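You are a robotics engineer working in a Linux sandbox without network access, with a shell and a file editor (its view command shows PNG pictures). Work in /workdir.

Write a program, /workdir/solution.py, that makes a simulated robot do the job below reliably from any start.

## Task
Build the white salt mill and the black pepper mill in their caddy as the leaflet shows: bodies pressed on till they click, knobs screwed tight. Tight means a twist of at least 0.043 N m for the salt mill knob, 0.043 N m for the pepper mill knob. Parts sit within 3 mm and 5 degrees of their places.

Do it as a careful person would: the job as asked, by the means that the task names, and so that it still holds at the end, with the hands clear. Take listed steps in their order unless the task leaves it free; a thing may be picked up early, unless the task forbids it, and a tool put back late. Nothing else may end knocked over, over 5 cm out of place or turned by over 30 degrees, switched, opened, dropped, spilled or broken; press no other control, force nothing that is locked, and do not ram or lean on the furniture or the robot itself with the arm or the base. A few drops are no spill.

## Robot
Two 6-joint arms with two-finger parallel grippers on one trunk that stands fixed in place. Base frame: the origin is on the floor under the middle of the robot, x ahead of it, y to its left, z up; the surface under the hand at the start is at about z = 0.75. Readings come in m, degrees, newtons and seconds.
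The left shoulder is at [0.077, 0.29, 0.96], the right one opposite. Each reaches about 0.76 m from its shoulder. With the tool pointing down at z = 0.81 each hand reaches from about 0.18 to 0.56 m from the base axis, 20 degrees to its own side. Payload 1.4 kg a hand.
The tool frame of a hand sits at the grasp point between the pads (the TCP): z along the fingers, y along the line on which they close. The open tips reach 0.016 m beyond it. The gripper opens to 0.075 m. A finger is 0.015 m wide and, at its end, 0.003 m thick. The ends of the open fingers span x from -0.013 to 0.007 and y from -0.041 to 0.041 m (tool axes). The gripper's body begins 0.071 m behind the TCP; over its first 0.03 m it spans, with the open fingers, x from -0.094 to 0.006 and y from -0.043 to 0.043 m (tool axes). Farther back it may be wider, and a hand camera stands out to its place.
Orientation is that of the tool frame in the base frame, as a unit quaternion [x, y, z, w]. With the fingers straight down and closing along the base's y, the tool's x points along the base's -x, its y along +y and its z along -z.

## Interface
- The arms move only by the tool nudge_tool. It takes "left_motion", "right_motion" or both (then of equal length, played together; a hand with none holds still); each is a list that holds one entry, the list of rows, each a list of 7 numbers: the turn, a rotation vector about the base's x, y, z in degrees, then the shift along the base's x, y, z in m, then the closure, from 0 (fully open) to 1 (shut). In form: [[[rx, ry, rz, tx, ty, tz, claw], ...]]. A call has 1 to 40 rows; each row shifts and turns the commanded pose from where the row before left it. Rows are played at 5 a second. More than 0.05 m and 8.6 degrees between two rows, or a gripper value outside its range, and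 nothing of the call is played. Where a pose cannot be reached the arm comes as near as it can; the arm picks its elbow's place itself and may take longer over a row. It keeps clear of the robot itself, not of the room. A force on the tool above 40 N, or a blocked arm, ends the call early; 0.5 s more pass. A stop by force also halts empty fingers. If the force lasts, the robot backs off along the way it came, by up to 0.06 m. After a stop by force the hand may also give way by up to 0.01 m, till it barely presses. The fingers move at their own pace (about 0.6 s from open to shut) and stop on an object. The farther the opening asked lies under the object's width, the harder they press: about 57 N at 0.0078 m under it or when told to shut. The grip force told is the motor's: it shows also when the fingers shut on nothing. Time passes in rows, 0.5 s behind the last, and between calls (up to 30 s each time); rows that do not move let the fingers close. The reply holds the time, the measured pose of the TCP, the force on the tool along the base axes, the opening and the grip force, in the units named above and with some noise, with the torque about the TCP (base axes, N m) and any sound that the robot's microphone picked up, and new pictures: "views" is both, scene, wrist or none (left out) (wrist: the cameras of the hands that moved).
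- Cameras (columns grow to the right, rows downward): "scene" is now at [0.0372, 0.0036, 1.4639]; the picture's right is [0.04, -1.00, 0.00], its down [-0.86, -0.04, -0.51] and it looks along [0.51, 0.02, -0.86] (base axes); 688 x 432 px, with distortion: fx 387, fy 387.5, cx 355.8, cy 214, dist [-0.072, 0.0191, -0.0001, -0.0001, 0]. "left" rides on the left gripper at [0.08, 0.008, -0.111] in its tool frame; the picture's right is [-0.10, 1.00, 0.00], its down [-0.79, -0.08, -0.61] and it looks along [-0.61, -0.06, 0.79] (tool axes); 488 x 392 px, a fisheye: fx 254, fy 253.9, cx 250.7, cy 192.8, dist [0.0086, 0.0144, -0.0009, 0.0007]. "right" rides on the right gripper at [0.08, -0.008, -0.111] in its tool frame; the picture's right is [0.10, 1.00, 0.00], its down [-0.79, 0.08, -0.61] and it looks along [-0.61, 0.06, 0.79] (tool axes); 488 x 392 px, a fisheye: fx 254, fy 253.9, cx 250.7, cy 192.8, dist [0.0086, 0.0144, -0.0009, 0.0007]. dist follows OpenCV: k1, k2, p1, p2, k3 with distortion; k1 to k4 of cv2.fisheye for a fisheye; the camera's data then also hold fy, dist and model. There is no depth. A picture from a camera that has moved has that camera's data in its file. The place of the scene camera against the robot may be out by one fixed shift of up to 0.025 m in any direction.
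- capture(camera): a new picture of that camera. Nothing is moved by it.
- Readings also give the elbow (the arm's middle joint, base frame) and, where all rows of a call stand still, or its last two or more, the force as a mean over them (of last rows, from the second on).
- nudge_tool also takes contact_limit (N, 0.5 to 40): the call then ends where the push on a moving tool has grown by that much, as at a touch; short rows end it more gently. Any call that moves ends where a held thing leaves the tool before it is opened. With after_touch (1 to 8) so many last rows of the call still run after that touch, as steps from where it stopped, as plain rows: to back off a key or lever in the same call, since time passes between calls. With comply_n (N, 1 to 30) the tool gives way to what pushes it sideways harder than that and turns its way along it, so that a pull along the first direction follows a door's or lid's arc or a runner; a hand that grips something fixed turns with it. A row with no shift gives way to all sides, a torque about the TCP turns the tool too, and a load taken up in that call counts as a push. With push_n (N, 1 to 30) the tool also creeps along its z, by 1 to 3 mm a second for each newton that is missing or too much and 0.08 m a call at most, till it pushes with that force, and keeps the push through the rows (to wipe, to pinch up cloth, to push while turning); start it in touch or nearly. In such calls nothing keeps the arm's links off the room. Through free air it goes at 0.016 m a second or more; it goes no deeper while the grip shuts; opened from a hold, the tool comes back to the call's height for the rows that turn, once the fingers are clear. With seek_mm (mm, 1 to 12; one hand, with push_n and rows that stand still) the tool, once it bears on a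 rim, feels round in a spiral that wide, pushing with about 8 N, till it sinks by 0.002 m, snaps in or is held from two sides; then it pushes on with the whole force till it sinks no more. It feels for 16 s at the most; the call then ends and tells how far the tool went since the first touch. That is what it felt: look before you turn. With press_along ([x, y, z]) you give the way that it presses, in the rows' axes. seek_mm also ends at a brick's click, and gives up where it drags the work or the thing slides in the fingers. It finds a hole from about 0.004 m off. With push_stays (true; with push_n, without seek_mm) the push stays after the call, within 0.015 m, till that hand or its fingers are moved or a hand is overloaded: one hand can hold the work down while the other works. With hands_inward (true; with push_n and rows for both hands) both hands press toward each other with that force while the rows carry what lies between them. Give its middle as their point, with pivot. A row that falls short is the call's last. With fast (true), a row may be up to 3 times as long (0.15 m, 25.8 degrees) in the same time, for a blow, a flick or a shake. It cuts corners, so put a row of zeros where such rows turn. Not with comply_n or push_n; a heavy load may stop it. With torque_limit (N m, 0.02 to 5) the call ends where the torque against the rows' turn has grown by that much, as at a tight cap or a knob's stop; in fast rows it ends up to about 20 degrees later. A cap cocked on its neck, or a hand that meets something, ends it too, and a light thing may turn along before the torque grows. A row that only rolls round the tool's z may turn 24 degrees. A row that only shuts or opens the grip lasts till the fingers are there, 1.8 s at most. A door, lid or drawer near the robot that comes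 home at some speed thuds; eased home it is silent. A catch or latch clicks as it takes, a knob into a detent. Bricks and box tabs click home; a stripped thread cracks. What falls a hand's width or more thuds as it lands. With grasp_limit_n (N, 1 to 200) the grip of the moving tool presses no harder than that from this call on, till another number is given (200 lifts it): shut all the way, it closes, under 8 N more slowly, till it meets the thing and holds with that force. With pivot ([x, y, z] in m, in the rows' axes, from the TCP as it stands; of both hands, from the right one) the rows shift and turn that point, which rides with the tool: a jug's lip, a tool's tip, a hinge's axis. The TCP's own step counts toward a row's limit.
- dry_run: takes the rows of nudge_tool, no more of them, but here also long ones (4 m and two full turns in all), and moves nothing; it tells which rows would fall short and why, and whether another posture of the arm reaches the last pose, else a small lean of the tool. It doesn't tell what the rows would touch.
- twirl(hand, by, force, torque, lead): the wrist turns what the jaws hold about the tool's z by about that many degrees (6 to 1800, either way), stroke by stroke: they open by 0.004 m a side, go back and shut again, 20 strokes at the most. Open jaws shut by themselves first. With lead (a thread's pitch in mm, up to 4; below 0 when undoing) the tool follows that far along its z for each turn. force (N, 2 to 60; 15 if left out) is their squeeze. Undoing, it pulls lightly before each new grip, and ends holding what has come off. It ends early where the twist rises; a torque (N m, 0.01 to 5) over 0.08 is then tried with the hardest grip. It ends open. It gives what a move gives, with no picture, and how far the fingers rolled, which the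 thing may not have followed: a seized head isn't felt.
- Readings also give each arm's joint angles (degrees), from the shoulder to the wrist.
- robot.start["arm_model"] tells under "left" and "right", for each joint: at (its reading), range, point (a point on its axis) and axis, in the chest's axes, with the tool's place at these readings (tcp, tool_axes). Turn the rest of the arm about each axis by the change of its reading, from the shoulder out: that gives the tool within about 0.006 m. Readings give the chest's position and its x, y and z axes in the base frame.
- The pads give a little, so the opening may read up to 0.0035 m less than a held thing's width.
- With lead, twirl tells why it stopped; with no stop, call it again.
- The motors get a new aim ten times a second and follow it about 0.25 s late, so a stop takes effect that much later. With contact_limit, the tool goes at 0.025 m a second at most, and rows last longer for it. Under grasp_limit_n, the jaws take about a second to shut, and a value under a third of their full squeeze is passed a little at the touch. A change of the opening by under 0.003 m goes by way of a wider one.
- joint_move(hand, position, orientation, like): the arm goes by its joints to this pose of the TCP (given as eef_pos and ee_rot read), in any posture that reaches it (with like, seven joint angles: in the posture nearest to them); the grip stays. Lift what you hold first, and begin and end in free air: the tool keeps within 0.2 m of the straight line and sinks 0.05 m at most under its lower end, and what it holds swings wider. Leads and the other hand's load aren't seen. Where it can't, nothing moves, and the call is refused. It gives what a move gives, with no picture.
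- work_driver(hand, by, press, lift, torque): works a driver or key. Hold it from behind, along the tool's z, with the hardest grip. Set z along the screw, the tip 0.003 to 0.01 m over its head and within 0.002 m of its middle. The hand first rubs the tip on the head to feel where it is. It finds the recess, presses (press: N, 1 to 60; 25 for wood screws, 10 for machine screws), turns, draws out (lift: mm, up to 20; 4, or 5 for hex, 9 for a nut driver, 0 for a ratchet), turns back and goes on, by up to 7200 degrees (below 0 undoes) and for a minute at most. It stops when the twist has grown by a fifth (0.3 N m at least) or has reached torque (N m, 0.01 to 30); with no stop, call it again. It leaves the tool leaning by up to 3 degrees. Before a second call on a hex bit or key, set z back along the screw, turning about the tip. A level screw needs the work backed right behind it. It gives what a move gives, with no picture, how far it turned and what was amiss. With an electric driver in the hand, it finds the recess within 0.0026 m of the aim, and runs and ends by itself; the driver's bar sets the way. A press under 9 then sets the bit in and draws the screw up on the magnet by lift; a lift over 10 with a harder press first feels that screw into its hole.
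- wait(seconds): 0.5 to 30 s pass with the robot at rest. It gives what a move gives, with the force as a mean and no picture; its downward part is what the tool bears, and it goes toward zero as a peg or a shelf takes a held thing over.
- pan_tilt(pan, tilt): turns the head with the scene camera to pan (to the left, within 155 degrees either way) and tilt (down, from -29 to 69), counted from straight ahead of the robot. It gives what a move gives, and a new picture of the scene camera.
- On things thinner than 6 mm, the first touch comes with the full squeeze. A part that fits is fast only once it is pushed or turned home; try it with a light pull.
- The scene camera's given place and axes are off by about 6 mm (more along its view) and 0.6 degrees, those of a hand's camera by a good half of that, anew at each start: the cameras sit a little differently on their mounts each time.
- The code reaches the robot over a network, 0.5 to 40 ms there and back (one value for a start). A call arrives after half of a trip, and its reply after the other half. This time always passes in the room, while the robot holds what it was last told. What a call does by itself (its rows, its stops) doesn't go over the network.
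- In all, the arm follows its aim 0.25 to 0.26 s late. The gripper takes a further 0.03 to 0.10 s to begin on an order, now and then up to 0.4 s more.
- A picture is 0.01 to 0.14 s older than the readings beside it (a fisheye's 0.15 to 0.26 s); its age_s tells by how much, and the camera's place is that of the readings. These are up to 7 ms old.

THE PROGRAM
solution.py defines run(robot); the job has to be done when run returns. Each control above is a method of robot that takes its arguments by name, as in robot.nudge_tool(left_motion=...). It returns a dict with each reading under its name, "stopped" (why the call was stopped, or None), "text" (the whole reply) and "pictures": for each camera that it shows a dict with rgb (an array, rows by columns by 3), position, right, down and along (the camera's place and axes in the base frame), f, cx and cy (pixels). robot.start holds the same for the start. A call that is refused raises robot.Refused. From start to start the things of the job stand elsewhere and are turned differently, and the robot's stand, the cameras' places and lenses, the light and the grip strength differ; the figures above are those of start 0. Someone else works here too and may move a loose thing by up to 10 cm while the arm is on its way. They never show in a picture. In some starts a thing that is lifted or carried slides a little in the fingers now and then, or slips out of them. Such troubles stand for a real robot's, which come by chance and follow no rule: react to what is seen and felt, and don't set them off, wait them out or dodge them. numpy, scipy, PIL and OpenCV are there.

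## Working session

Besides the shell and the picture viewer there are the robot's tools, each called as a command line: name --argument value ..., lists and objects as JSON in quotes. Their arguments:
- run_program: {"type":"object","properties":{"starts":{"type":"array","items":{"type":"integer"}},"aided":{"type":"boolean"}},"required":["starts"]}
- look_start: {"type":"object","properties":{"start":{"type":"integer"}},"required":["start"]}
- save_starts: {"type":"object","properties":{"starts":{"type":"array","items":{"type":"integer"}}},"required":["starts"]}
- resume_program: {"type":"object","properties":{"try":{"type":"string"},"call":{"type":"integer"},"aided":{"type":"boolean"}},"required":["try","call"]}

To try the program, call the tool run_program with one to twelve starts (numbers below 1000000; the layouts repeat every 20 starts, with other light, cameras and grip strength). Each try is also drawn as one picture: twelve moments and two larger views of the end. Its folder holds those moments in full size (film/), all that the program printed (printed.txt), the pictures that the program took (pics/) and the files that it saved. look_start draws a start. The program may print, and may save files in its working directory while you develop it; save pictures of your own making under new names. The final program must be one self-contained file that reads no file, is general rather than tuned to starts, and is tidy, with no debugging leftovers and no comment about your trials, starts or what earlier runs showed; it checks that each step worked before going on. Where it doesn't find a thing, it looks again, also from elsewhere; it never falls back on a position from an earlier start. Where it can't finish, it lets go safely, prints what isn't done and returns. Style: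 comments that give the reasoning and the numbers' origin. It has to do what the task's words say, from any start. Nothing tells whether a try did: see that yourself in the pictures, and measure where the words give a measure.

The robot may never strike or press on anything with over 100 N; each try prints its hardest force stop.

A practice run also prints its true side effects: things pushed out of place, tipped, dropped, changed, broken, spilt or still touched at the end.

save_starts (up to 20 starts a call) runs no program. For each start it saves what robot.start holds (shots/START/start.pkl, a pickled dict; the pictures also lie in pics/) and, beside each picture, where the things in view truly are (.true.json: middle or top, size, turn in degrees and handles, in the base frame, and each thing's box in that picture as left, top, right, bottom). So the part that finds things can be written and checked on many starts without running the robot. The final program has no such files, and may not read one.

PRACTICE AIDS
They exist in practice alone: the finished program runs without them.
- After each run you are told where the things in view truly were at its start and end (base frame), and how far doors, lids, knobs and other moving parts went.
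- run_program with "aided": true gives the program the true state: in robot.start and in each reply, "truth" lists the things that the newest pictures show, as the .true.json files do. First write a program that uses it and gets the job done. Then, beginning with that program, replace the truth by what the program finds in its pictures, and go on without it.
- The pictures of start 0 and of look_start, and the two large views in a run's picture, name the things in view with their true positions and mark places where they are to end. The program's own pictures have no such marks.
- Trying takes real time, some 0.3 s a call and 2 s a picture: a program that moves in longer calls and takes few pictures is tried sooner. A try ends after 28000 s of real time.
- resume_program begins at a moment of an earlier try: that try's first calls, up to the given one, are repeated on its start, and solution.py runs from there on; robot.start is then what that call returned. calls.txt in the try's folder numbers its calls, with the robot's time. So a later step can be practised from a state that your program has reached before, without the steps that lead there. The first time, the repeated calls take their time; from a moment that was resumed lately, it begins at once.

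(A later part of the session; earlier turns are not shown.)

View /workdir/tmp/lay.png

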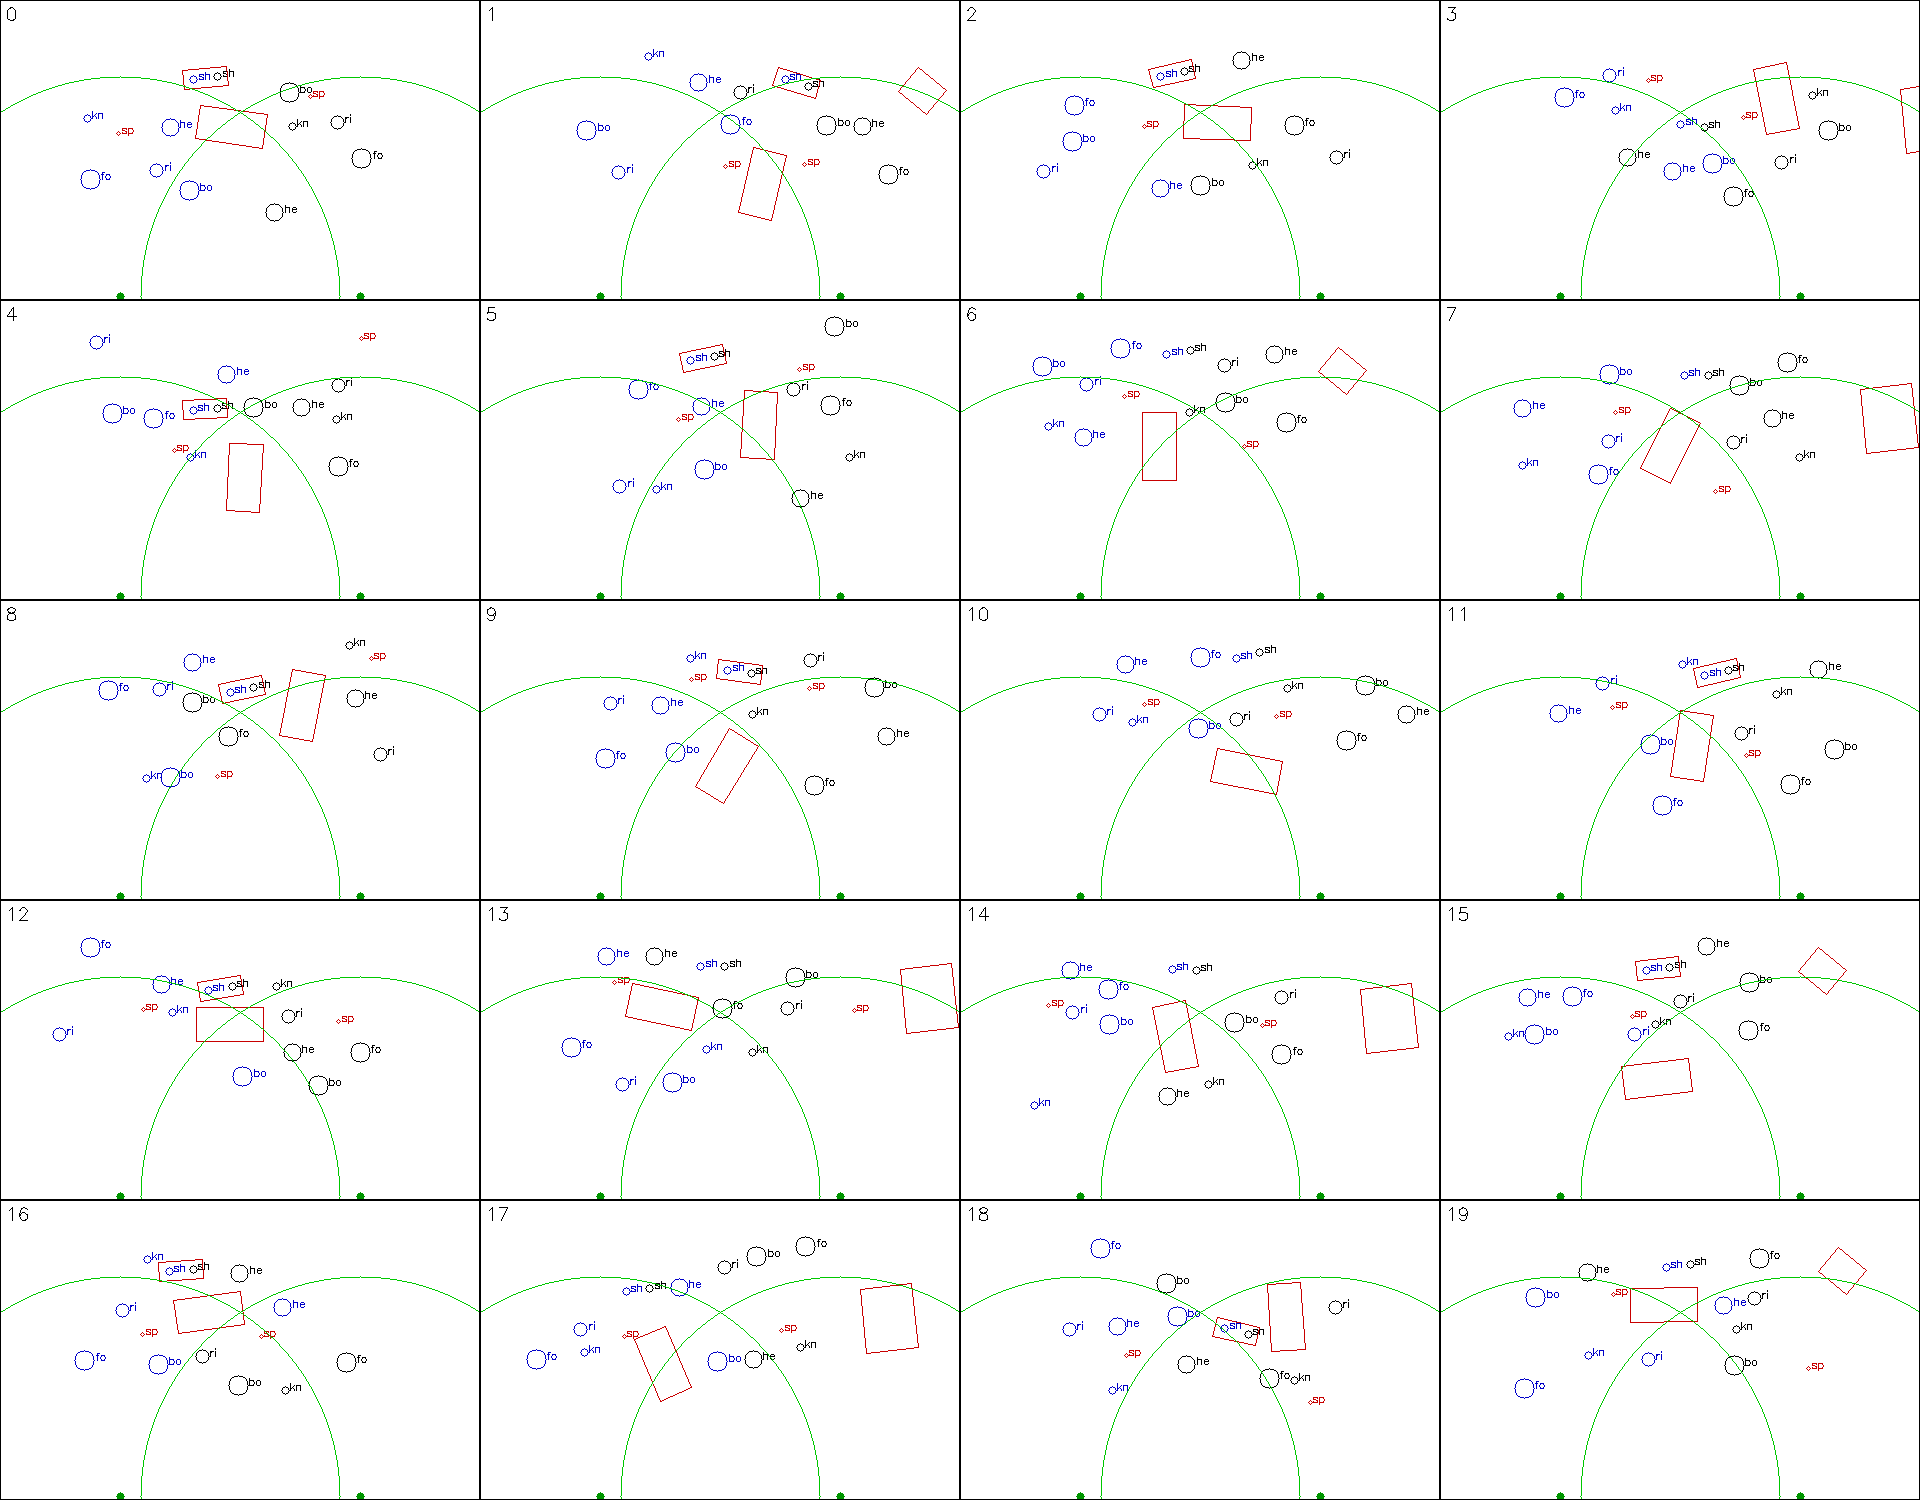

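```bash
cd /workdir; cat > kin.py <<'E'
import numpy as np, pickle
from scipy.spatial.transform import Rotation as Rot
class Arm:
    def __init__(s,m,chest=(0,0,0.96)):
        idx=[0,1,3,4,5,6]
        s.q0=np.radians(np.array(m['at'])[idx]); s.rng=np.radians(np.array(m['range'])[idx])
        s.p=np.array(m['point'])[idx]+chest; a=np.array(m['axis'])[idx]; s.a=a/np.linalg.norm(a,axis=1)[:,None]
        s.tcp=np.array(m['tcp'])+chest; s.R=Rot.from_matrix(np.array(m['tool_axes']).T).as_matrix()
    def fk(s,q,full=False):
        R=np.eye(3);t=np.zeros(3);P=[];A=[]
        for i in range(6):
            P.append(R@s.p[i]+t);A.append(R@s.a[i])
            r=Rot.from_rotvec(s.a[i]*(q[i]-s.q0[i])).as_matrix()
            t=t+R@(s.p[i]-r@s.p[i]);R=R@r
        if full: return R@s.tcp+t,R@s.R,np.array(P),np.array(A)
        return R@s.tcp+t,R@s.R
if __name__=='__main__':
    np.set_printoptions(precision=4,suppress=True)
    for st in (0,3,7):
        d=pickle.load(open(f'shots/{st}/start.pkl','rb'))
        for h in('left','right'):
            a=Arm(d['arm_model'][h])
            print(st,h,*a.fk(np.radians([0,0,90,90,90,0]),True),sep='\n')
E
python3 kin.py
```

```text
0
left
[0.281  0.3    1.0437]
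[[-1.      0.     -0.0001]
 [ 0.      1.      0.    ]
 [ 0.0001  0.     -1.    ]]
[[0.06   0.3    0.9191]
 [0.08   0.3    0.96  ]
 [0.08   0.3    1.224 ]
 [0.325  0.3    1.284 ]
 [0.3645 0.3001 1.2099]
 [0.325  0.3001 1.1747]]
[[ 0.      0.     -1.    ]
 [-0.      1.      0.    ]
 [-0.      1.      0.    ]
 [-0.      1.      0.    ]
 [ 1.      0.0001 -0.0001]
 [ 0.0001 -0.      1.    ]]
0
right
[ 0.281  -0.3     1.0436]
[[-1.  0. -0.]
 [ 0.  1. -0.]
 [ 0. -0. -1.]]
[[ 0.06   -0.3     0.9191]
 [ 0.08   -0.3     0.96  ]
 [ 0.08   -0.2999  1.224 ]
 [ 0.325  -0.3     1.2839]
 [ 0.3645 -0.3     1.2099]
 [ 0.3251 -0.3     1.1747]]
[[ 0.      0.      1.    ]
 [-0.0001  1.      0.    ]
 [-0.0001  1.     -0.    ]
 [-0.0001  1.     -0.    ]
 [-1.     -0.      0.    ]
 [-0.     -0.     -1.    ]]
3
left
[0.281  0.3    1.0437]
[[-1.      0.0001  0.    ]
 [ 0.0001  1.      0.0001]
 [-0.      0.0001 -1.    ]]
[[0.06   0.3    0.9191]
 [0.08   0.3    0.96  ]
 [0.08   0.3    1.224 ]
 [0.325  0.3    1.284 ]
 [0.3645 0.3    1.21  ]
 [0.325  0.3    1.1747]]
[[ 0.      0.     -1.    ]
 [ 0.0001  1.      0.    ]
 [ 0.0001  1.     -0.    ]
 [ 0.0001  1.     -0.    ]
 [ 1.     -0.0001  0.0001]
 [-0.     -0.0001  1.    ]]
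3
right
[ 0.2809 -0.3     1.0438]
[[-1.      0.     -0.0001]
 [ 0.      1.     -0.0001]
 [ 0.0001 -0.0001 -1.    ]]
[[ 0.06   -0.3     0.9191]
 [ 0.0799 -0.3     0.96  ]
 [ 0.08   -0.3     1.224 ]
 [ 0.325  -0.2999  1.284 ]
 [ 0.3645 -0.3     1.21  ]
 [ 0.325  -0.3     1.1747]]
[[ 0.      0.      1.    ]
 [-0.0001  1.      0.    ]
 [-0.0001  1.      0.    ]
 [-0.0001  1.      0.    ]
 [-1.     -0.0001  0.0001]
 [-0.0001 -0.0001 -1.    ]]
7
left
[0.281  0.3    1.0436]
[[-1.     -0.     -0.0001]
 [-0.      1.      0.    ]
 [ 0.0001  0.     -1.    ]]
[[0.06   0.3    0.9191]
 [0.08   0.2999 0.96  ]
 [0.0801 0.3    1.224 ]
 [0.325  0.3    1.284 ]
 [0.3645 0.3    1.21  ]
 [0.325  0.3    1.1747]]
[[ 0.      0.     -1.    ]
 [ 0.      1.      0.    ]
 [ 0.      1.      0.    ]
 [ 0.      1.      0.    ]
 [ 1.      0.0001 -0.0001]
 [ 0.0001 -0.      1.    ]]
7
right
[ 0.281  -0.3001  1.0437]
[[-1.     -0.     -0.0001]
 [-0.      1.      0.    ]
 [ 0.0001  0.     -1.    ]]
[[ 0.06   -0.3     0.9191]
 [ 0.08   -0.3     0.96  ]
 [ 0.08   -0.3     1.224 ]
 [ 0.3251 -0.3     1.284 ]
 [ 0.3645 -0.3001  1.21  ]
 [ 0.325  -0.3     1.1747]]
[[ 0.      0.      1.    ]
 [ 0.      1.      0.    ]
 [ 0.      1.     -0.    ]
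 [ 0.      1.     -0.    ]
 [-1.      0.      0.0001]
 [-0.0001  0.     -1.    ]]
```

```bash
cd /workdir; cat > cam.py <<'E'
import numpy as np, cv2
def rays(p,uv):
    uv=np.asarray(uv,float).reshape(-1,1,2)
    K=np.array([[p['f'],0,p['cx']],[0,p['fy'],p['cy']],[0,0,1.]])
    if p['model']=='fisheye': n=cv2.fisheye.undistortPoints(uv,K,np.array(p['dist'],float))
    else: n=cv2.undistortPoints(uv,K,np.array(p['dist'],float))
    n=n.reshape(-1,2);d=np.c_[n,np.ones(len(n))]@np.array([p['right'],p['down'],p['along']])
    return d/np.linalg.norm(d,axis=1)[:,None]
def onplane(p,uv,z):
    d=rays(p,uv);o=np.array(p['position']);return o+d*((z-o[2])/d[:,2])[:,None]
E
python3 -c "
import json,numpy as np
from cam import *
p=json.load(open('shots/0/pics/000_scene.json'))
print(onplane(p,[(275,128),(445,130)],0.75))
p=json.load(open('shots/3/pics/000_scene.json'))
print(onplane(p,[(987-688,566-432),(1125-688,549-432),(856-688,514-432),(809-688,748-432),(1376-688,680-432),(1376-688,484-432)],0.75))
d=rays(p,[(969-688,449-432),(1131-688,436-432)]);o=np.array(p['position'])
for x in(.75,.78,.8): print(o+d*((x-o[0])/d[:,0])[:,None])
from PIL import Image
Image.open('shots/3/pics/000_scene.png').crop((200,0,520,260)).resize((1600,1300),Image.LANCZOS).save('tmp/a.png')
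"
```

```text
[[ 0.70165562  0.23399912  0.75      ]
 [ 0.71353079 -0.18887449  0.75      ]]
[[ 0.67688775  0.08642705  0.75      ]
 [ 0.69660335 -0.34446321  0.75      ]
 [ 0.97646933  0.53635042  0.75      ]
 [ 0.19083434  0.51643865  0.75      ]
 [ 0.18743558 -0.90045394  0.75      ]
 [ 0.93839699 -1.42197745  0.75      ]]
[[ 0.75        0.07646595  1.05962463]
 [ 0.75       -0.29947116  1.06560367]]
[[ 0.78        0.08003368  1.0429891 ]
 [ 0.78       -0.31157837  1.04921744]]
[[ 0.8         0.08241216  1.03189875]
 [ 0.8        -0.31964984  1.03829329]]
```

View /workdir/tmp/a.png

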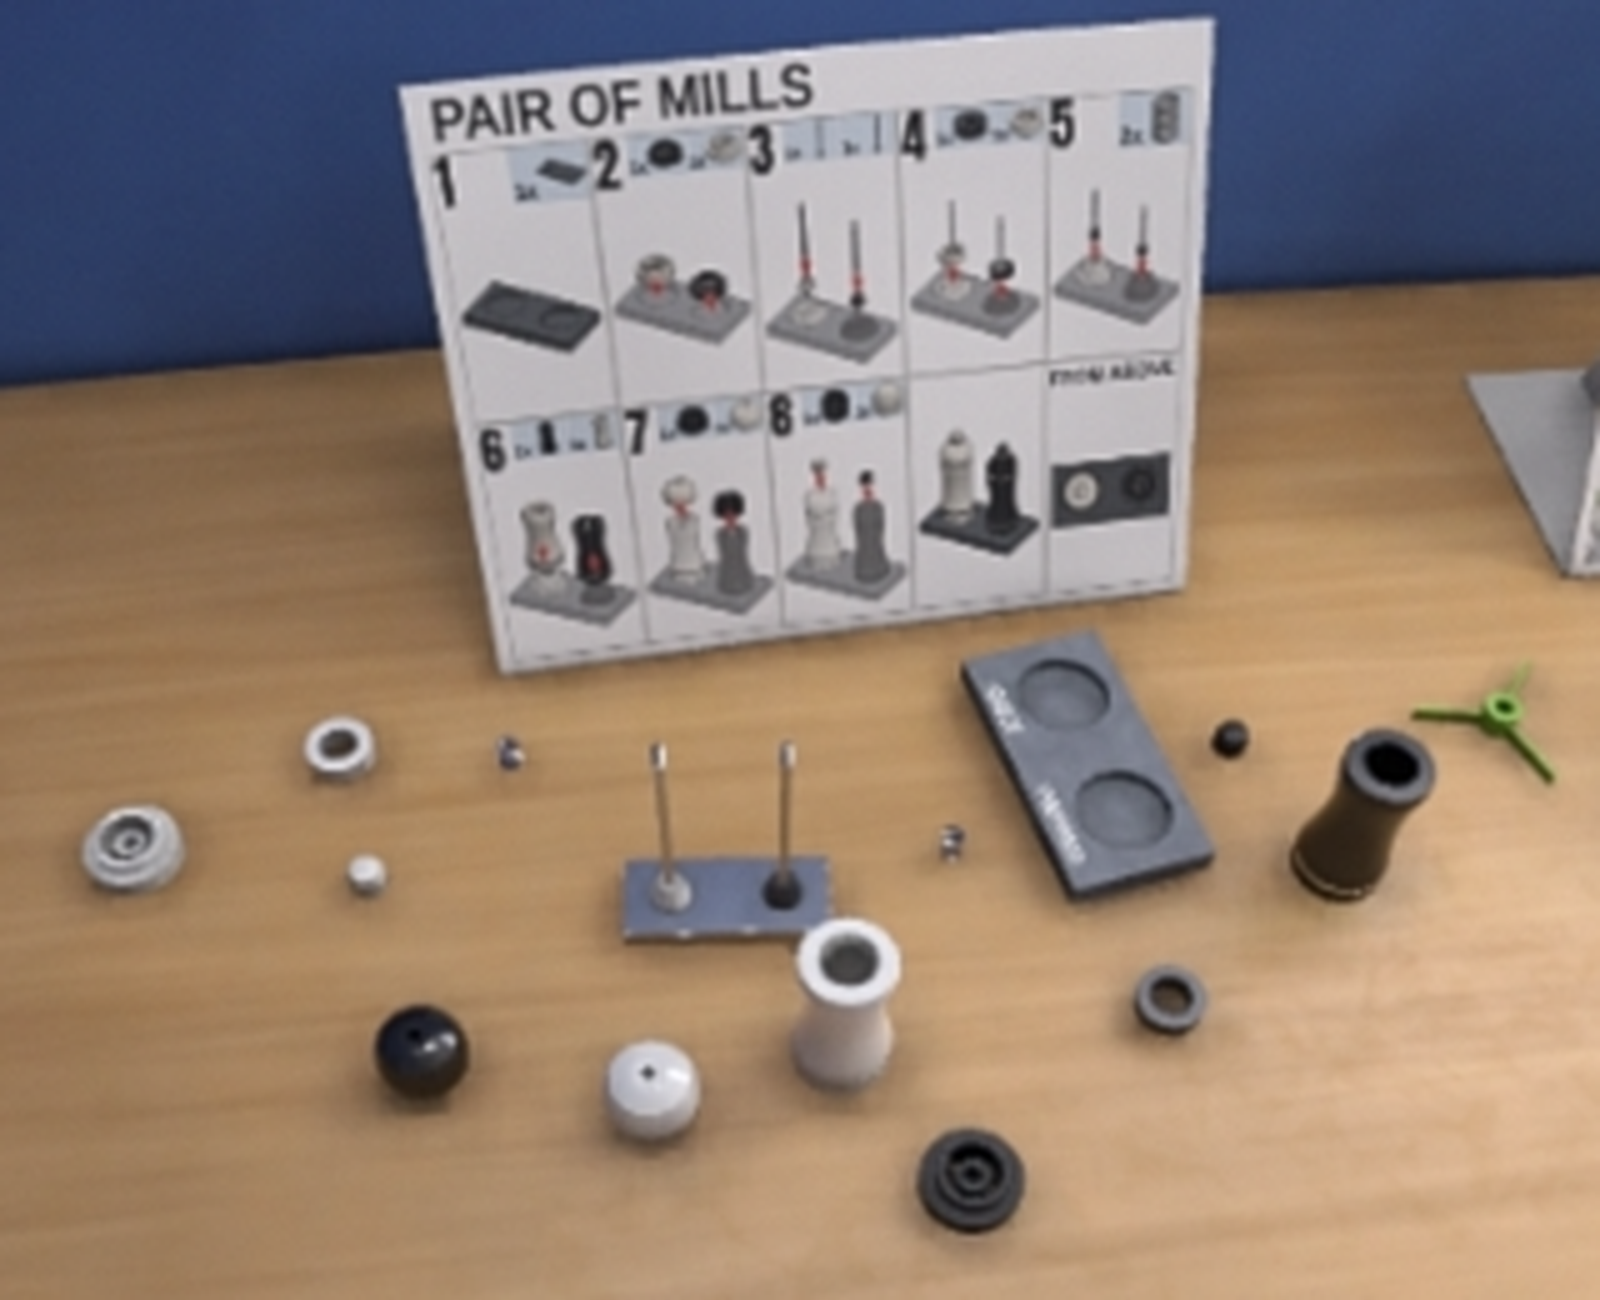

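```bash
cd /workdir; cat > solution.py <<'E'
import numpy as np, pickle, time
from scipy.spatial.transform import Rotation as Rot
np.set_printoptions(precision=4,suppress=True,linewidth=200)
def ori(az,tilt):
    R0=np.diag([-1.,1,-1])
    return Rot.from_euler('z',az,degrees=True).as_matrix()@Rot.from_euler('y',-tilt,degrees=True).as_matrix()@R0
def run(robot):
    st={'r':robot.start}
    log=[]
    print([k for k in robot.start.keys()]); print([m for m in dir(robot) if not m.startswith('_')])
    cmd={h:[np.array(robot.start[h+'_eef_pos']),Rot.from_quat(robot.start[h+'_ee_rot']).as_matrix()] for h in('left','right')}
    def go(h,p,R,claw=0.,views='wrist',step=0.03):
        p=np.array(p,float)
        d=p-cmd[h][0]; rv=Rot.from_matrix(R@cmd[h][1].T).as_rotvec(degrees=True)
        n=int(max(1,np.ceil(np.linalg.norm(d)/step),np.ceil(np.linalg.norm(rv)/6)))
        rows=[[*(rv/n),*(d/n),claw]]*n+[[0,0,0,0,0,0,claw]]*2
        rows=[[float(x) for x in r] for r in rows]
        t=time.time()
        r=robot.nudge_tool(**{h+'_motion':[rows]},views=views)
        cmd[h]=[p,R]
        e=Rot.from_matrix(Rot.from_quat(r[h+'_ee_rot']).as_matrix()@R.T).as_rotvec(degrees=True)
        print(h,p,'err',(np.array(r[h+'_eef_pos'])-p)*1000,e,r['stopped'],r[h+'_force'],r[h+'_joint angles'],r['time'],round(time.time()-t,1))
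        log.append((h,p,R,r))
        return r
    r=go('left',[.25,.40,.97],ori(0,0))
    print(r['text'])
    for y in (-.05,-.13,-.22):
        go('right',[.56,y,1.07],ori(0,40))
        go('right',[.62,y,1.05],ori(0,45))
        go('right',[.61,y,.97],ori(0,40))
        go('right',[.56,y,1.07],ori(0,40),views='none')
    go('right',[.45,-.24,.97],ori(0,10))
    go('right',[.55,-.24,.86],ori(0,20))
    go('right',[.40,-.254,.82],ori(0,0))
    go('right',[.40,-.254,.785],ori(0,0))
    go('right',[.32,-.16,.90],ori(0,0))
    go('right',[.309,-.133,.795],ori(0,0))
    go('right',[.32,-.16,.95],ori(0,0))
    go('right',[.392,-.08,.95],ori(30,0))
    go('right',[.392,-.08,.87],ori(30,0))
    go('right',[.392,-.08,.95],ori(30,0),views='none')
    go('right',[.48,-.06,.95],ori(30,15))
    go('right',[.48,-.06,.91],ori(30,15))
    go('right',[.45,-.16,.95],ori(20,15),views='none')
    go('right',[.507,-.158,.79],ori(10,15))
    go('right',[.45,-.16,.95],ori(20,15),views='none')
    go('right',[.25,-.4,.97],ori(0,0),views='none')
    go('left',[.407,.131,.9],ori(-20,0))
    go('left',[.407,.131,.81],ori(-20,0))
    go('left',[.407,.131,.9],ori(-20,0),views='none')
    go('left',[.523,.161,.9],ori(-20,15))
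    go('left',[.523,.161,.79],ori(-20,15))
    go('left',[.523,.161,.9],ori(-20,15),views='none')
    go('left',[.557,.29,.80],ori(0,20))
    go('left',[.557,.29,.9],ori(0,20),claw=1.,views='both')
    pickle.dump(log,open('log.pkl','wb'))
E
```

```text
(no output)
```

run_program --starts '[3]' --aided true

```text
start 3: the program ran to its end; ended at 68 s after 37 calls; force stops 0; side effects: none; picture: runs/002_start3/film.png
truly, at the start (base frame, m): mill caddy middle [0.553, -0.242, 0.759], turned -169.0 degrees; salt mill foot middle [0.557, 0.29, 0.759], turned 177.0 degrees; salt grinder shaft middle [0.488, -0.002, 0.819], turned -96.0 degrees; salt grinder ring middle [0.611, 0.176, 0.757], turned 111.0 degrees; mill spring middle [0.598, 0.08, 0.758], turned -75.0 degrees; salt mill head middle [0.372, 0.019, 0.767], turned 129.0 degrees; pepper mill foot middle [0.309, -0.133, 0.759], turned -108.0 degrees; pepper grinder shaft middle [0.482, -0.061, 0.819], turned -96.0 degrees; pepper grinder ring middle [0.395, -0.254, 0.757], turned -99.0 degrees; mill spring middle [0.507, -0.158, 0.758], turned -58.0 degrees; pepper mill head middle [0.407, 0.131, 0.767], turned 76.0 degrees; salt mill body middle [0.392, -0.08, 0.794], turned 176.0 degrees; salt mill knob middle [0.523, 0.161, 0.758], turned -135.0 degrees; pepper mill body middle [0.475, -0.371, 0.794], turned 23.0 degrees; pepper mill knob middle [0.562, -0.332, 0.758], turned -13.0 degrees; juicer jug middle [0.504, -0.623, 0.78], turned -174.0 degrees
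truly, at the end (base frame, m): mill caddy middle [0.553, -0.242, 0.759], turned -169.0 degrees; salt mill foot middle [0.557, 0.29, 0.759], turned 177.0 degrees; salt grinder shaft middle [0.488, -0.002, 0.819], turned -96.0 degrees; salt grinder ring middle [0.611, 0.176, 0.757], turned 111.0 degrees; mill spring middle [0.598, 0.08, 0.758], turned -75.0 degrees; salt mill head middle [0.372, 0.019, 0.767], turned 129.0 degrees; pepper mill foot middle [0.309, -0.133, 0.759], turned -108.0 degrees; pepper grinder shaft middle [0.482, -0.061, 0.819], turned -96.0 degrees; pepper grinder ring middle [0.395, -0.254, 0.757], turned -99.0 degrees; mill spring middle [0.507, -0.158, 0.758], turned -58.0 degrees; pepper mill head middle [0.407, 0.131, 0.767], turned 76.0 degrees; salt mill body middle [0.392, -0.08, 0.794], turned 176.0 degrees; salt mill knob middle [0.523, 0.161, 0.758], turned -135.0 degrees; pepper mill body middle [0.475, -0.371, 0.794], turned 23.0 degrees; pepper mill knob middle [0.562, -0.332, 0.758], turned -13.0 degrees; shaft holder middle [0.485, -0.032, 0.756], turned -96.0 degrees
92 -0.08   0.95 ] err [-76.7 -35.4   7.7] [-2.6889  6.0472 -0.8684] None [-2.4, -1.8, -1.0] [34.5, 25.5, 0.0, 79.9, 81.1, 88.7, 5.2] 37.4 3.4
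right [ 0.392 -0.08   0.87 ] err [-75.4 -33.3  13.2] [-2.6876  6.0441 -0.6465] None [0.2, 0.0, 0.5] [34.6, 28.8, 0.0, 92.1, 65.6, 88.7, 5.2] 38.9 2.9
right [ 0.392 -0.08   0.95 ] err [-76.7 -35.1   1.6] [-3.5175  7.3677 -0.6171] None [-0.9, 0.3, -1.2] [34.5, 27.1, 0.0, 79.3, 81.6, 88.7, 5.1] 40.5 1.4
right [ 0.48 -0.06  0.95] err [-81.9 -37.2   9.2] [-3.3338  6.7466  0.0301] None [-3.4, -1.8, -1.3] [30.7, 30.6, 0.0, 69.4, 72.4, 89.6, 0.8] 42.2 3.3
right [ 0.48 -0.06  0.91] err [-75.8 -33.3  13.6] [-2.6629  5.6174 -0.0495] None [-0.8, -0.2, 0.8] [30.8, 31.2, 0.0, 76.7, 63.4, 89.6, 0.8] 43.5 3.3
right [ 0.45 -0.16  0.95] err [-72.  -32.1   4.4] [-2.1196  6.3653 -0.1269] None [1.7, 2.0, 0.5] [18.7, 16.0, 0.0, 91.2, 64.5, 89.7, -1.0] 45.2 1.7
right [ 0.507 -0.158  0.79 ] err [-76.3 -32.8  11.1] [-0.5359  6.7683  1.0211] None [-1.8, 0.3, 0.6] [15.8, 36.6, 0.0, 97.4, 37.8, 90.0, 4.9] 47.3 3.6
right [ 0.45 -0.16  0.95] err [-76.4 -36.3  -2.2] [-2.6235  7.6838 -0.7198] None [-0.3, -0.1, -2.0] [18.3, 16.3, 0.0, 92.5, 64.4, 89.8, -0.9] 49.5 1.9
right [ 0.25 -0.4   0.97] err [-73.8 -34.4   5. ] [ 0.1147  6.4232 -0.4588] None [2.0, 0.4, 0.3] [-37.2, -9.0, 0.0, 115.4, 78.8, 93.7, -36.6] 52.6 2.8
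left [0.407 0.131 0.9  ] err [ 0.6 -1.2  0.4] [-0.5711 -0.5978 -0.1687] None [-3.5, 1.3, -1.2] [25.4, 36.6, 0.0, 74.2, 68.5, 89.8, 5.2] 55.7 6.2
left [0.407 0.131 0.81 ] err [ 3.6 -2.9  7.1] [-0.418  -0.3916 -0.0359] None [0.8, -0.6, 1.5] [25.4, 42.7, 0.0, 83.5, 53.3, 89.8, 5.3] 57.2 3.1
left [0.407 0.131 0.9  ] err [ 1.3 -1.4 -8.6] [ 0.2921  0.9963 -0.1687] None [-0.3, 0.4, -1.3] [25.4, 38.9, 0.0, 72.8, 69.3, 89.8, 5.2] 58.7 1.4
left [0.523 0.161 0.9  ] err [-3.7  1.4  3.3] [0.4008 0.2323 0.5256] None [-4.1, 0.7, -1.3] [16.8, 45.9, 0.0, 57.2, 62.3, 89.6, -2.7] 60.4 4.2
left [0.523 0.161 0.79 ] err [ 2.6 -0.9  7.6] [ 0.1775 -0.5514  0.2853] None [0.2, 0.7, 0.6] [16.9, 51.4, 0.0, 71.8, 41.3, 89.6, -2.8] 62.1 3.5
left [0.523 0.161 0.9  ] err [ -1.    1.1 -11. ] [0.7171 1.1145 0.2033] None [0.2, 0.3, -0.5] [16.7, 47.8, 0.0, 57.0, 61.5, 89.6, -3.0] 63.8 1.5
left [0.557 0.29  0.8  ] err [ 1.3 -1.9  7.8] [-0.1262 -0.3944 -0.6042] None [0.9, 0.4, -0.1] [1.4, 48.8, 0.0, 74.8, 36.0, 90.2, 0.7] 66.0 4.3
left [0.557 0.29  0.9  ] err [ -1.5  -1.8 -12.5] [-0.1262  1.4709 -0.604 ] None [0.0, -0.2, -1.5] [1.3, 45.7, 0.0, 61.4, 54.3, 90.2, 0.7] 67.7 3.5
```

```bash
cd /workdir; ls runs runs/002_start3 runs/002_start3/*/; cat runs/002_start3/printed.txt | cut -c1-260 | head -60; head -20 runs/002_start3/calls.txt | cut -c1-300
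```

```text
runs:
002_start3

runs/002_start3:
calls.txt
film
film.png
log.pkl
pics
printed.txt
solution.py

runs/002_start3/film/:
00_0s.png
01_6s.png
02_11s.png
03_24s.png
04_30s.png
05_36s.png
06_42s.png
07_47s.png
08_53s.png
09_64s.png
10_68s.png
11_68s.png

runs/002_start3/pics/:
000_left.json
000_left.png
000_right.json
000_right.png
000_scene.json
000_scene.png
001_left.json
001_left.png
002_right.json
002_right.png
004_right.json
004_right.png
005_right.json
005_right.png
007_right.json
007_right.png
009_right.json
009_right.png
010_right.json
010_right.png
012_right.json
012_right.png
014_right.json
014_right.png
015_right.json
015_right.png
017_right.json
017_right.png
019_right.json
019_right.png
020_right.json
020_right.png
021_right.json
021_right.png
023_right.json
023_right.png
024_right.json
024_right.png
025_right.json
025_right.png
027_right.json
027_right.png
028_right.json
028_right.png
030_right.json
030_right.png
032_right.json
032_right.png
034_right.json
034_right.png
039_left.json
039_left.png
040_left.json
040_left.png
043_left.json
043_left.png
044_left.json
044_left.png
047_left.json
047_left.png
048_left.json
048_left.png
048_scene.json
048_scene.png
['stopped', 'text', 'time', 'left_eef_pos', 'left_ee_rot', 'left_force', 'left_moment', 'left_grip_width', 'left_grasp_force', 'left_joint angles', 'left_elbow', 'right_eef_pos', 'right_ee_rot', 'right_force', 'right_moment', 'right_grip_width', 'right_grasp_f
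['Refused', 'start']
left [0.25 0.4  0.97] err [ 3.2  5.  -0.9] [ 0.573  -0.1146 -0.1146] None [1.3, 1.2, 0.6] [-23.5, -3.0, 0.0, 110.0, 72.7, 90.5, -23.6] 1.4 2.8
time: 1.4
left_eef_pos: [0.2532, 0.405, 0.9691]
left_ee_rot: [0.001, 1.0, 0.005, 0.001]
left_force: [1.3, 1.2, 0.6]
left_mean force: [1.76, 1.29, 0.79]
left_moment: [0.05, 0.02, -0.04]
left_grip_width: 0.075
left_grasp_force: 0.1
left_joint angles: [-23.5, -3.0, 0.0, 110.0, 72.7, 90.5, -23.6]
left_elbow: [0.0666, 0.3, 1.223]
right_eef_pos: [0.2392, -0.4877, 0.9675]
right_ee_rot: [0.002, 1.0, -0.002, 0.0]
right_force: [-0.7, 0.6, -0.6]
right_mean force: [0.08, 0.08, 0.07]
right_moment: [-0.01, -0.03, 0.01]
right_grip_width: 0.0748
right_grasp_force: 0.0
right_joint angles: [-40.0, 4.1, 0.0, 103.1, 72.6, 90.2, -39.8]
right_elbow: [0.0904, -0.3236, 1.2234]
left joints allow a turn about the tool's z of: [100.0, -150.0]
chest position: [0.0001, -0.0001, 0.9599]
chest axes: [[1.0, 0.0, 0.0], [0.0, 1.0, 0.0], [0.0, 0.0, 1.0]]
head pan, tilt: [-6.8, 63.0]
right [ 0.56 -0.05  1.07] err [-25.1 -34.   -2.1] [0.5969 2.4417 0.7049] None [1.8, -0.3, 0.3] [27.6, 48.9, 0.0, 17.3, 79.2, 105.5, 22.2] 5.6 5.1
right [ 0.62 -0.05  1.05] err [-79.2 -33.5  14.4] [0.6536 7.0794 0.5189] None [0.1, 0.2, 1.1] [27.4, 49.4, 0.0, 17.6, 77.9, 105.6, 22.1] 6.3 2.3
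right [ 0.61 -0.05  0.97] err [-76.3 -34.7  -0.1] [-1.0973  7.8414  0.3328] None [4.3, 2.7, 0.8] [27.3, 40.0, 0.0, 55.4, 55.6, 104.7, 22.8] 7.8 2.9
right [ 0.56 -0.05  1.07] err [-75.  -36.1   2.4] [0.1271 7.3695 0.6562] None [-1.6, -1.6, -1.9] [29.7, 35.8, 0.0, 37.9, 77.0, 105.1, 25.2] 9.5 1.6
right [ 0.56 -0.13  1.07] err [-75.8 -33.6   1.8] [-0.4994  7.7315 -0.3037] None [2.3, 1.4, 1.3] [20.4, 24.1, 0.0, 56.7, 68.8, 101.3, 17.5] 11.0 2.8
right [ 0.62 -0.13  1.05] err [-81.2 -35.3   8.3] [-0.0182  7.2963 -0.2559] None [-4.1, -1.7, -4.1] [18.2, 30.4, 0.0, 52.7, 60.6, 101.1, 14.8] 12.5 2.8
right [ 0.61 -0.13  0.97] err [-75.7 -34.4   2.9] [-0.7637  7.2596  0.0879] None [2.7, 0.8, 0.9] [18.1, 30.3, 0.0, 70.8, 47.7, 100.2, 14.9] 14.1 2.5
right [ 0.56 -0.13  1.07] err [-73.7 -35.2  -4.2] [-0.2647  7.9517  0.3919] None [1.1, -0.7, -0.9] [19.8, 23.8, 0.0, 58.4, 67.2, 100.3, 16.4] 15.8 1.7
right [ 0.56 -0.22  1.07] err [-75.7 -36.7   2.2] [-0.3132  8.0934 -0.48  ] None [3.0, 1.4, 1.4] [6.8, 17.9, 0.0, 65.4, 65.0, 94.1, 6.0] 17.3 2.9
right [ 0.62 -0.22  1.05] err [-79.7 -33.2   8.8] [-0.168   7.4418 -0.1937] None [-3.6, 0.2, -2.0] [6.5, 24.9, 0.0, 61.1, 56.6, 94.2, 5.2] 18.8 3.1
right [ 0.61 -0.22  0.97] err [-75.2 -35.1  10.4] [-0.4308  6.8977 -0.1568] None [0.6, 0.6, 2.3] [6.2, 24.8, 0.0, 77.5, 44.8, 93.7, 5.1] 20.3 3.1
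right [ 0.56 -0.22  1.07] err [-72.6 -38.   -1.3] [-0.5485  8.0934  0.1663] None [0.5, -0.4, -1.1] [6.5, 18.3, 0.0, 65.6, 64.3, 93.8, 5.1] 22.1 1.9
right [ 0.45 -0.24  0.97] err [-73.8 -35.7   5.1] [-0.4267  6.7922 -0.3825] None [1.9, 0.8, 1.5] [4.2, 16.7, 0.0, 86.0, 74.2, 90.8, 4.5] 24.2 3.4
right [ 0.55 -0.24  0.86] err [-79.1 -33.9  10.7] [ 0.1328  7.0287 -0.093 ] None [-1.6, 0.1, -0.5] [3.5, 31.6, 0.0, 88.3, 47.1, 90.7, 3.5] 26.1 3.5
right [ 0.4   -0.254  0.82 ] err [-73.6 -35.5   3.2] [-0.4587  7.1097 -0.1147] None [3.5, -0.5, -0.4] [2.0, 25.1, 0.0, 113.1, 48.8, 90.2, 2.3] 28.2 3.5
right [ 0.4   -0.254  0.785] err [-73.1 -35.2  11.3] [-0.4588  6.3087 -0.2294] None [-0.6, 0.7, 0.9] [2.0, 28.1, 0.0, 115.8, 42.4, 90.2, 2.3] 29.5 2.8
right [ 0.32 -0.16  0.9 ] err [-76.1 -37.5   1.6] [-0.6879  7.4528  0.    ] None [0.3, -0.3, -1.3] [22.8, 5.1, 0.0, 119.3, 62.8, 87.8, 22.6] 31.6 3.6
right [ 0.309 -0.133  0.795] err [-71.8 -35.5  11.2] [-0.2292  6.1881  0.1146] None [0.8, -0.6, 1.5] [29.0, 16.7, 0.0, 130.2, 38.6, 87.2, 28.7] 33.4 3.1
right [ 0.32 -0.16  0.95] err [-77.4 -33.9   2.7] [-0.344   7.4528 -0.344 ] None [-0.4, 0.2, -2.3] [23.3, 2.1, 0.0, 110.4, 74.5, 87.4, 23.5] 35.5 3.3
right [ 0.392 -0.08   0.95 ] err [-76.7 -35.4   7.7] [-2.6889  6.0472 -0.8684] None [-2.4, -1.8, -1.0] [34.5, 25.5, 0.0, 79.9, 81.1, 88.7, 5.2] 37.4 3.4
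right [ 0.392 -0.08   0.87 ] err [-75.4 -33.3  13.2] [-2.6876  6.0441 -0.6465] None [0.2, 0.0, 0.5] [34.6, 28.8, 0.0, 92.1, 65.6, 88.7, 5.2] 38.9 2.9
right [ 0.392 -0.08   0.95 ] err [-76.7 -35.1   1.6] [-3.5175  7.3677 -0.6171] None [-0.9, 0.3, -1.2] [34.5, 27.1, 0.0, 79.3, 81.6, 88.7, 5.1] 40.5 1.4
right [ 0.48 -0.06  0.95] err [-81.9 -37.2   9.2] [-3.3338  6.7466  0.0301] None [-3.4, -1.8, -1.3] [30.7, 30.6, 0.0, 69.4, 72.4, 89.6, 0.8] 42.2 3.3
right [ 0.48 -0.06  0.91] err [-75.8 -33.3  13.6] [-2.6629  5.6174 -0.0495] None [-0.8, -0.2, 0.8] [30.8, 31.2, 0.0, 76.7, 63.4, 89.6, 0.8] 43.5 3.3
right [ 0.45 -0.16  0.95] err [-72.  -32.1   4.4] [-2.1196  6.3653 -0.1269] None [1.7, 2.0, 0.5] [18.7, 16.0, 0.0, 91.2, 64.5, 89.7, -1.0] 45.2 1.7
right [ 0.507 -0.158  0.79 ] err [-76.3 -32.8  11.1] [-0.5359  6.7683  1.0211] None [-1.8, 0.3, 0.6] [15.8, 36.6, 0.0, 97.4, 37.8, 90.0, 4.9] 47.3 3.6
right [ 0.45 -0.16  0.95] err [-76.4 -36.3  -2.2] [-2.6235  7.6838 -0.7198] None [-0.3, -0.1, -2.0] [18.3, 16.3, 0.0, 92.5, 64.4, 89.8, -0.9] 49.5 1.9
right [ 0.25 -0.4   0.97] err [-73.8 -34.4   5. ] [ 0.1147  6.4232 -0.4588] None [2.0, 0.4, 0.3] [-37.2, -9.0, 0.0, 115.4, 78.8, 93.7, -36.6] 52.6 2.8
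left [0.407 0.131 0.9  ] err [ 0.6 -1.2  0.4] [-0.5711 -0.5978 -0.1687] None [-3.5, 1.3, -1.2] [25.4, 36.6, 0.0, 74.2, 68.5, 89.8, 5.2] 55.7 6.2
left [0.407 0.131 0.81 ] err [ 3.6 -2.9  7.1] [-0.418  -0.3916 -0.0359] None [0.8, -0.6, 1.5] [25.4, 42.7, 0.0, 83.5, 53.3, 89.8, 5.3] 57.2 3.1
left [0.407 0.131 0.9  ] err [ 1.3 -1.4 -8.6] [ 0.2921  0.9963 -0.1687] None [-0.3, 0.4, -1.3] [25.4, 38.9, 0.0, 72.8, 69.3, 89.8, 5.2] 58.7 1.4
left [0.523 0.161 0.9  ] err [-3.7  1.4  3.3] [0.4008 0.2323 0.5256] None [-4.1, 0.7, -1.3] [16.8, 45.9, 0.0, 57.2, 62.3, 89.6, -2.7] 60.4 4.2
left [0.523 0.161 0.79 ] err [ 2.6 -0.9  7.6] [ 0.1775 -0.5514  0.2853] None [0.2, 0.7, 0.6] [16.9, 51.4, 0.0, 71.8, 41.3, 89.6, -2.8] 62.1 3.5
left [0.523 0.161 0.9  ] err [ -1.    1.1 -11. ] [0.7171 1.1145 0.2033] None [0.2, 0.3, -0.5] [16.7, 47.8, 0.0, 57.0, 61.5, 89.6, -3.0] 63.8 1.5
1 1.4 s nudge_tool
2 5.6 s nudge_tool
3 6.3 s nudge_tool
4 7.8 s nudge_tool
5 9.5 s nudge_tool
6 11.0 s nudge_tool
7 12.5 s nudge_tool
8 14.1 s nudge_tool
9 15.8 s nudge_tool
10 17.3 s nudge_tool
11 18.8 s nudge_tool
12 20.3 s nudge_tool
13 22.1 s nudge_tool
14 24.2 s nudge_tool
15 26.1 s nudge_tool
16 28.2 s nudge_tool
17 29.5 s nudge_tool
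18 31.6 s nudge_tool
19 33.4 s nudge_tool
20 35.5 s nudge_tool
```

View /workdir/runs/002_start3/film.png

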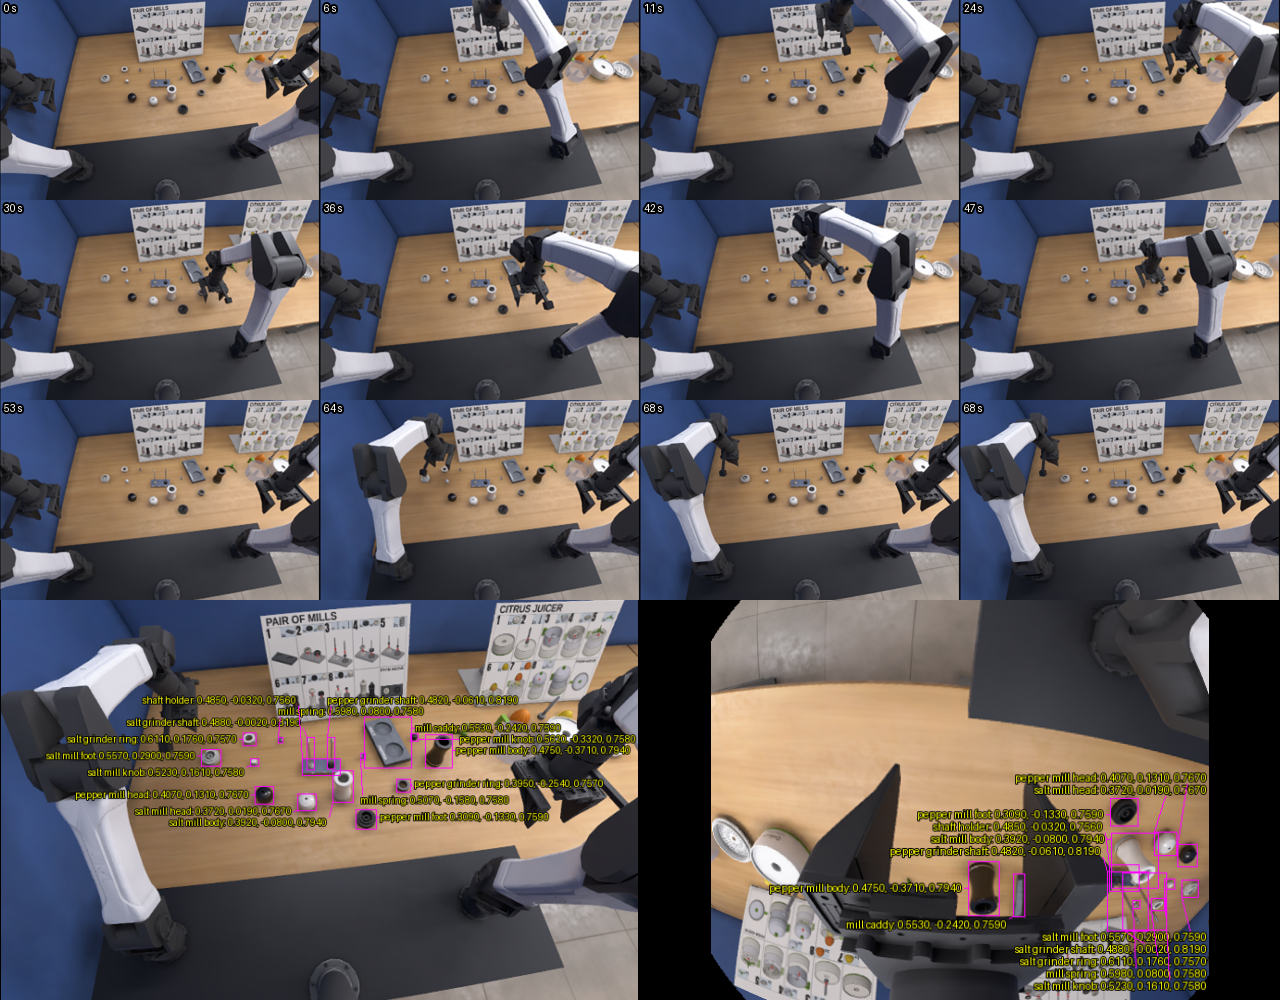

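```bash
cd /workdir; cat > mont.py <<'E'
import sys,cv2,numpy as np,os
def mont(files,out,cols=3,scale=1.,crop=None,flip=False):
    ims=[]
    for f in files:
        im=cv2.imread(f)
        if crop: im=im[crop[1]:crop[3],crop[0]:crop[2]]
        if flip: im=im[::-1,::-1]
        im=cv2.resize(im,None,fx=scale,fy=scale,interpolation=cv2.INTER_CUBIC)
        cv2.putText(im,os.path.basename(f)[:-4],(4,14),0,0.5,(0,255,0),1)
        ims.append(im)
    h=max(i.shape[0] for i in ims);w=max(i.shape[1] for i in ims)
    rows=-(-len(ims)//cols);W=np.zeros((rows*h,cols*w,3),np.uint8)
    for k,i in enumerate(ims): W[k//cols*h:k//cols*h+i.shape[0],k%cols*w:k%cols*w+i.shape[1]]=i
    cv2.imwrite(out,W)
if __name__=='__main__':
    import argparse
    a=argparse.ArgumentParser();a.add_argument('files',nargs='+');a.add_argument('-o',default='tmp/a.png');a.add_argument('-c',type=int,default=3);a.add_argument('-s',type=float,default=1);a.add_argument('--crop',default=None);a.add_argument('--flip',action='store_true')
    a=a.parse_args();mont(a.files,a.o,a.c,a.s,[int(x) for x in a.crop.split(',')] if a.crop else None,a.flip)
E
cd runs/002_start3/pics; python3 ../../../mont.py 004_right.png 005_right.png 009_right.png 014_right.png -c 2 -s 1.8 --flip -o ../../../tmp/a.png;  python3 ../../../mont.py 017_right.png 019_right.png 020_right.png 021_right.png 024_right.png 027_right.png 030_right.png 032_right.png 034_right.png 040_left.png 044_left.png 047_left.png 048_left.png -c 4 -o ../../../tmp/b.png
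```

```text
(no output)
```

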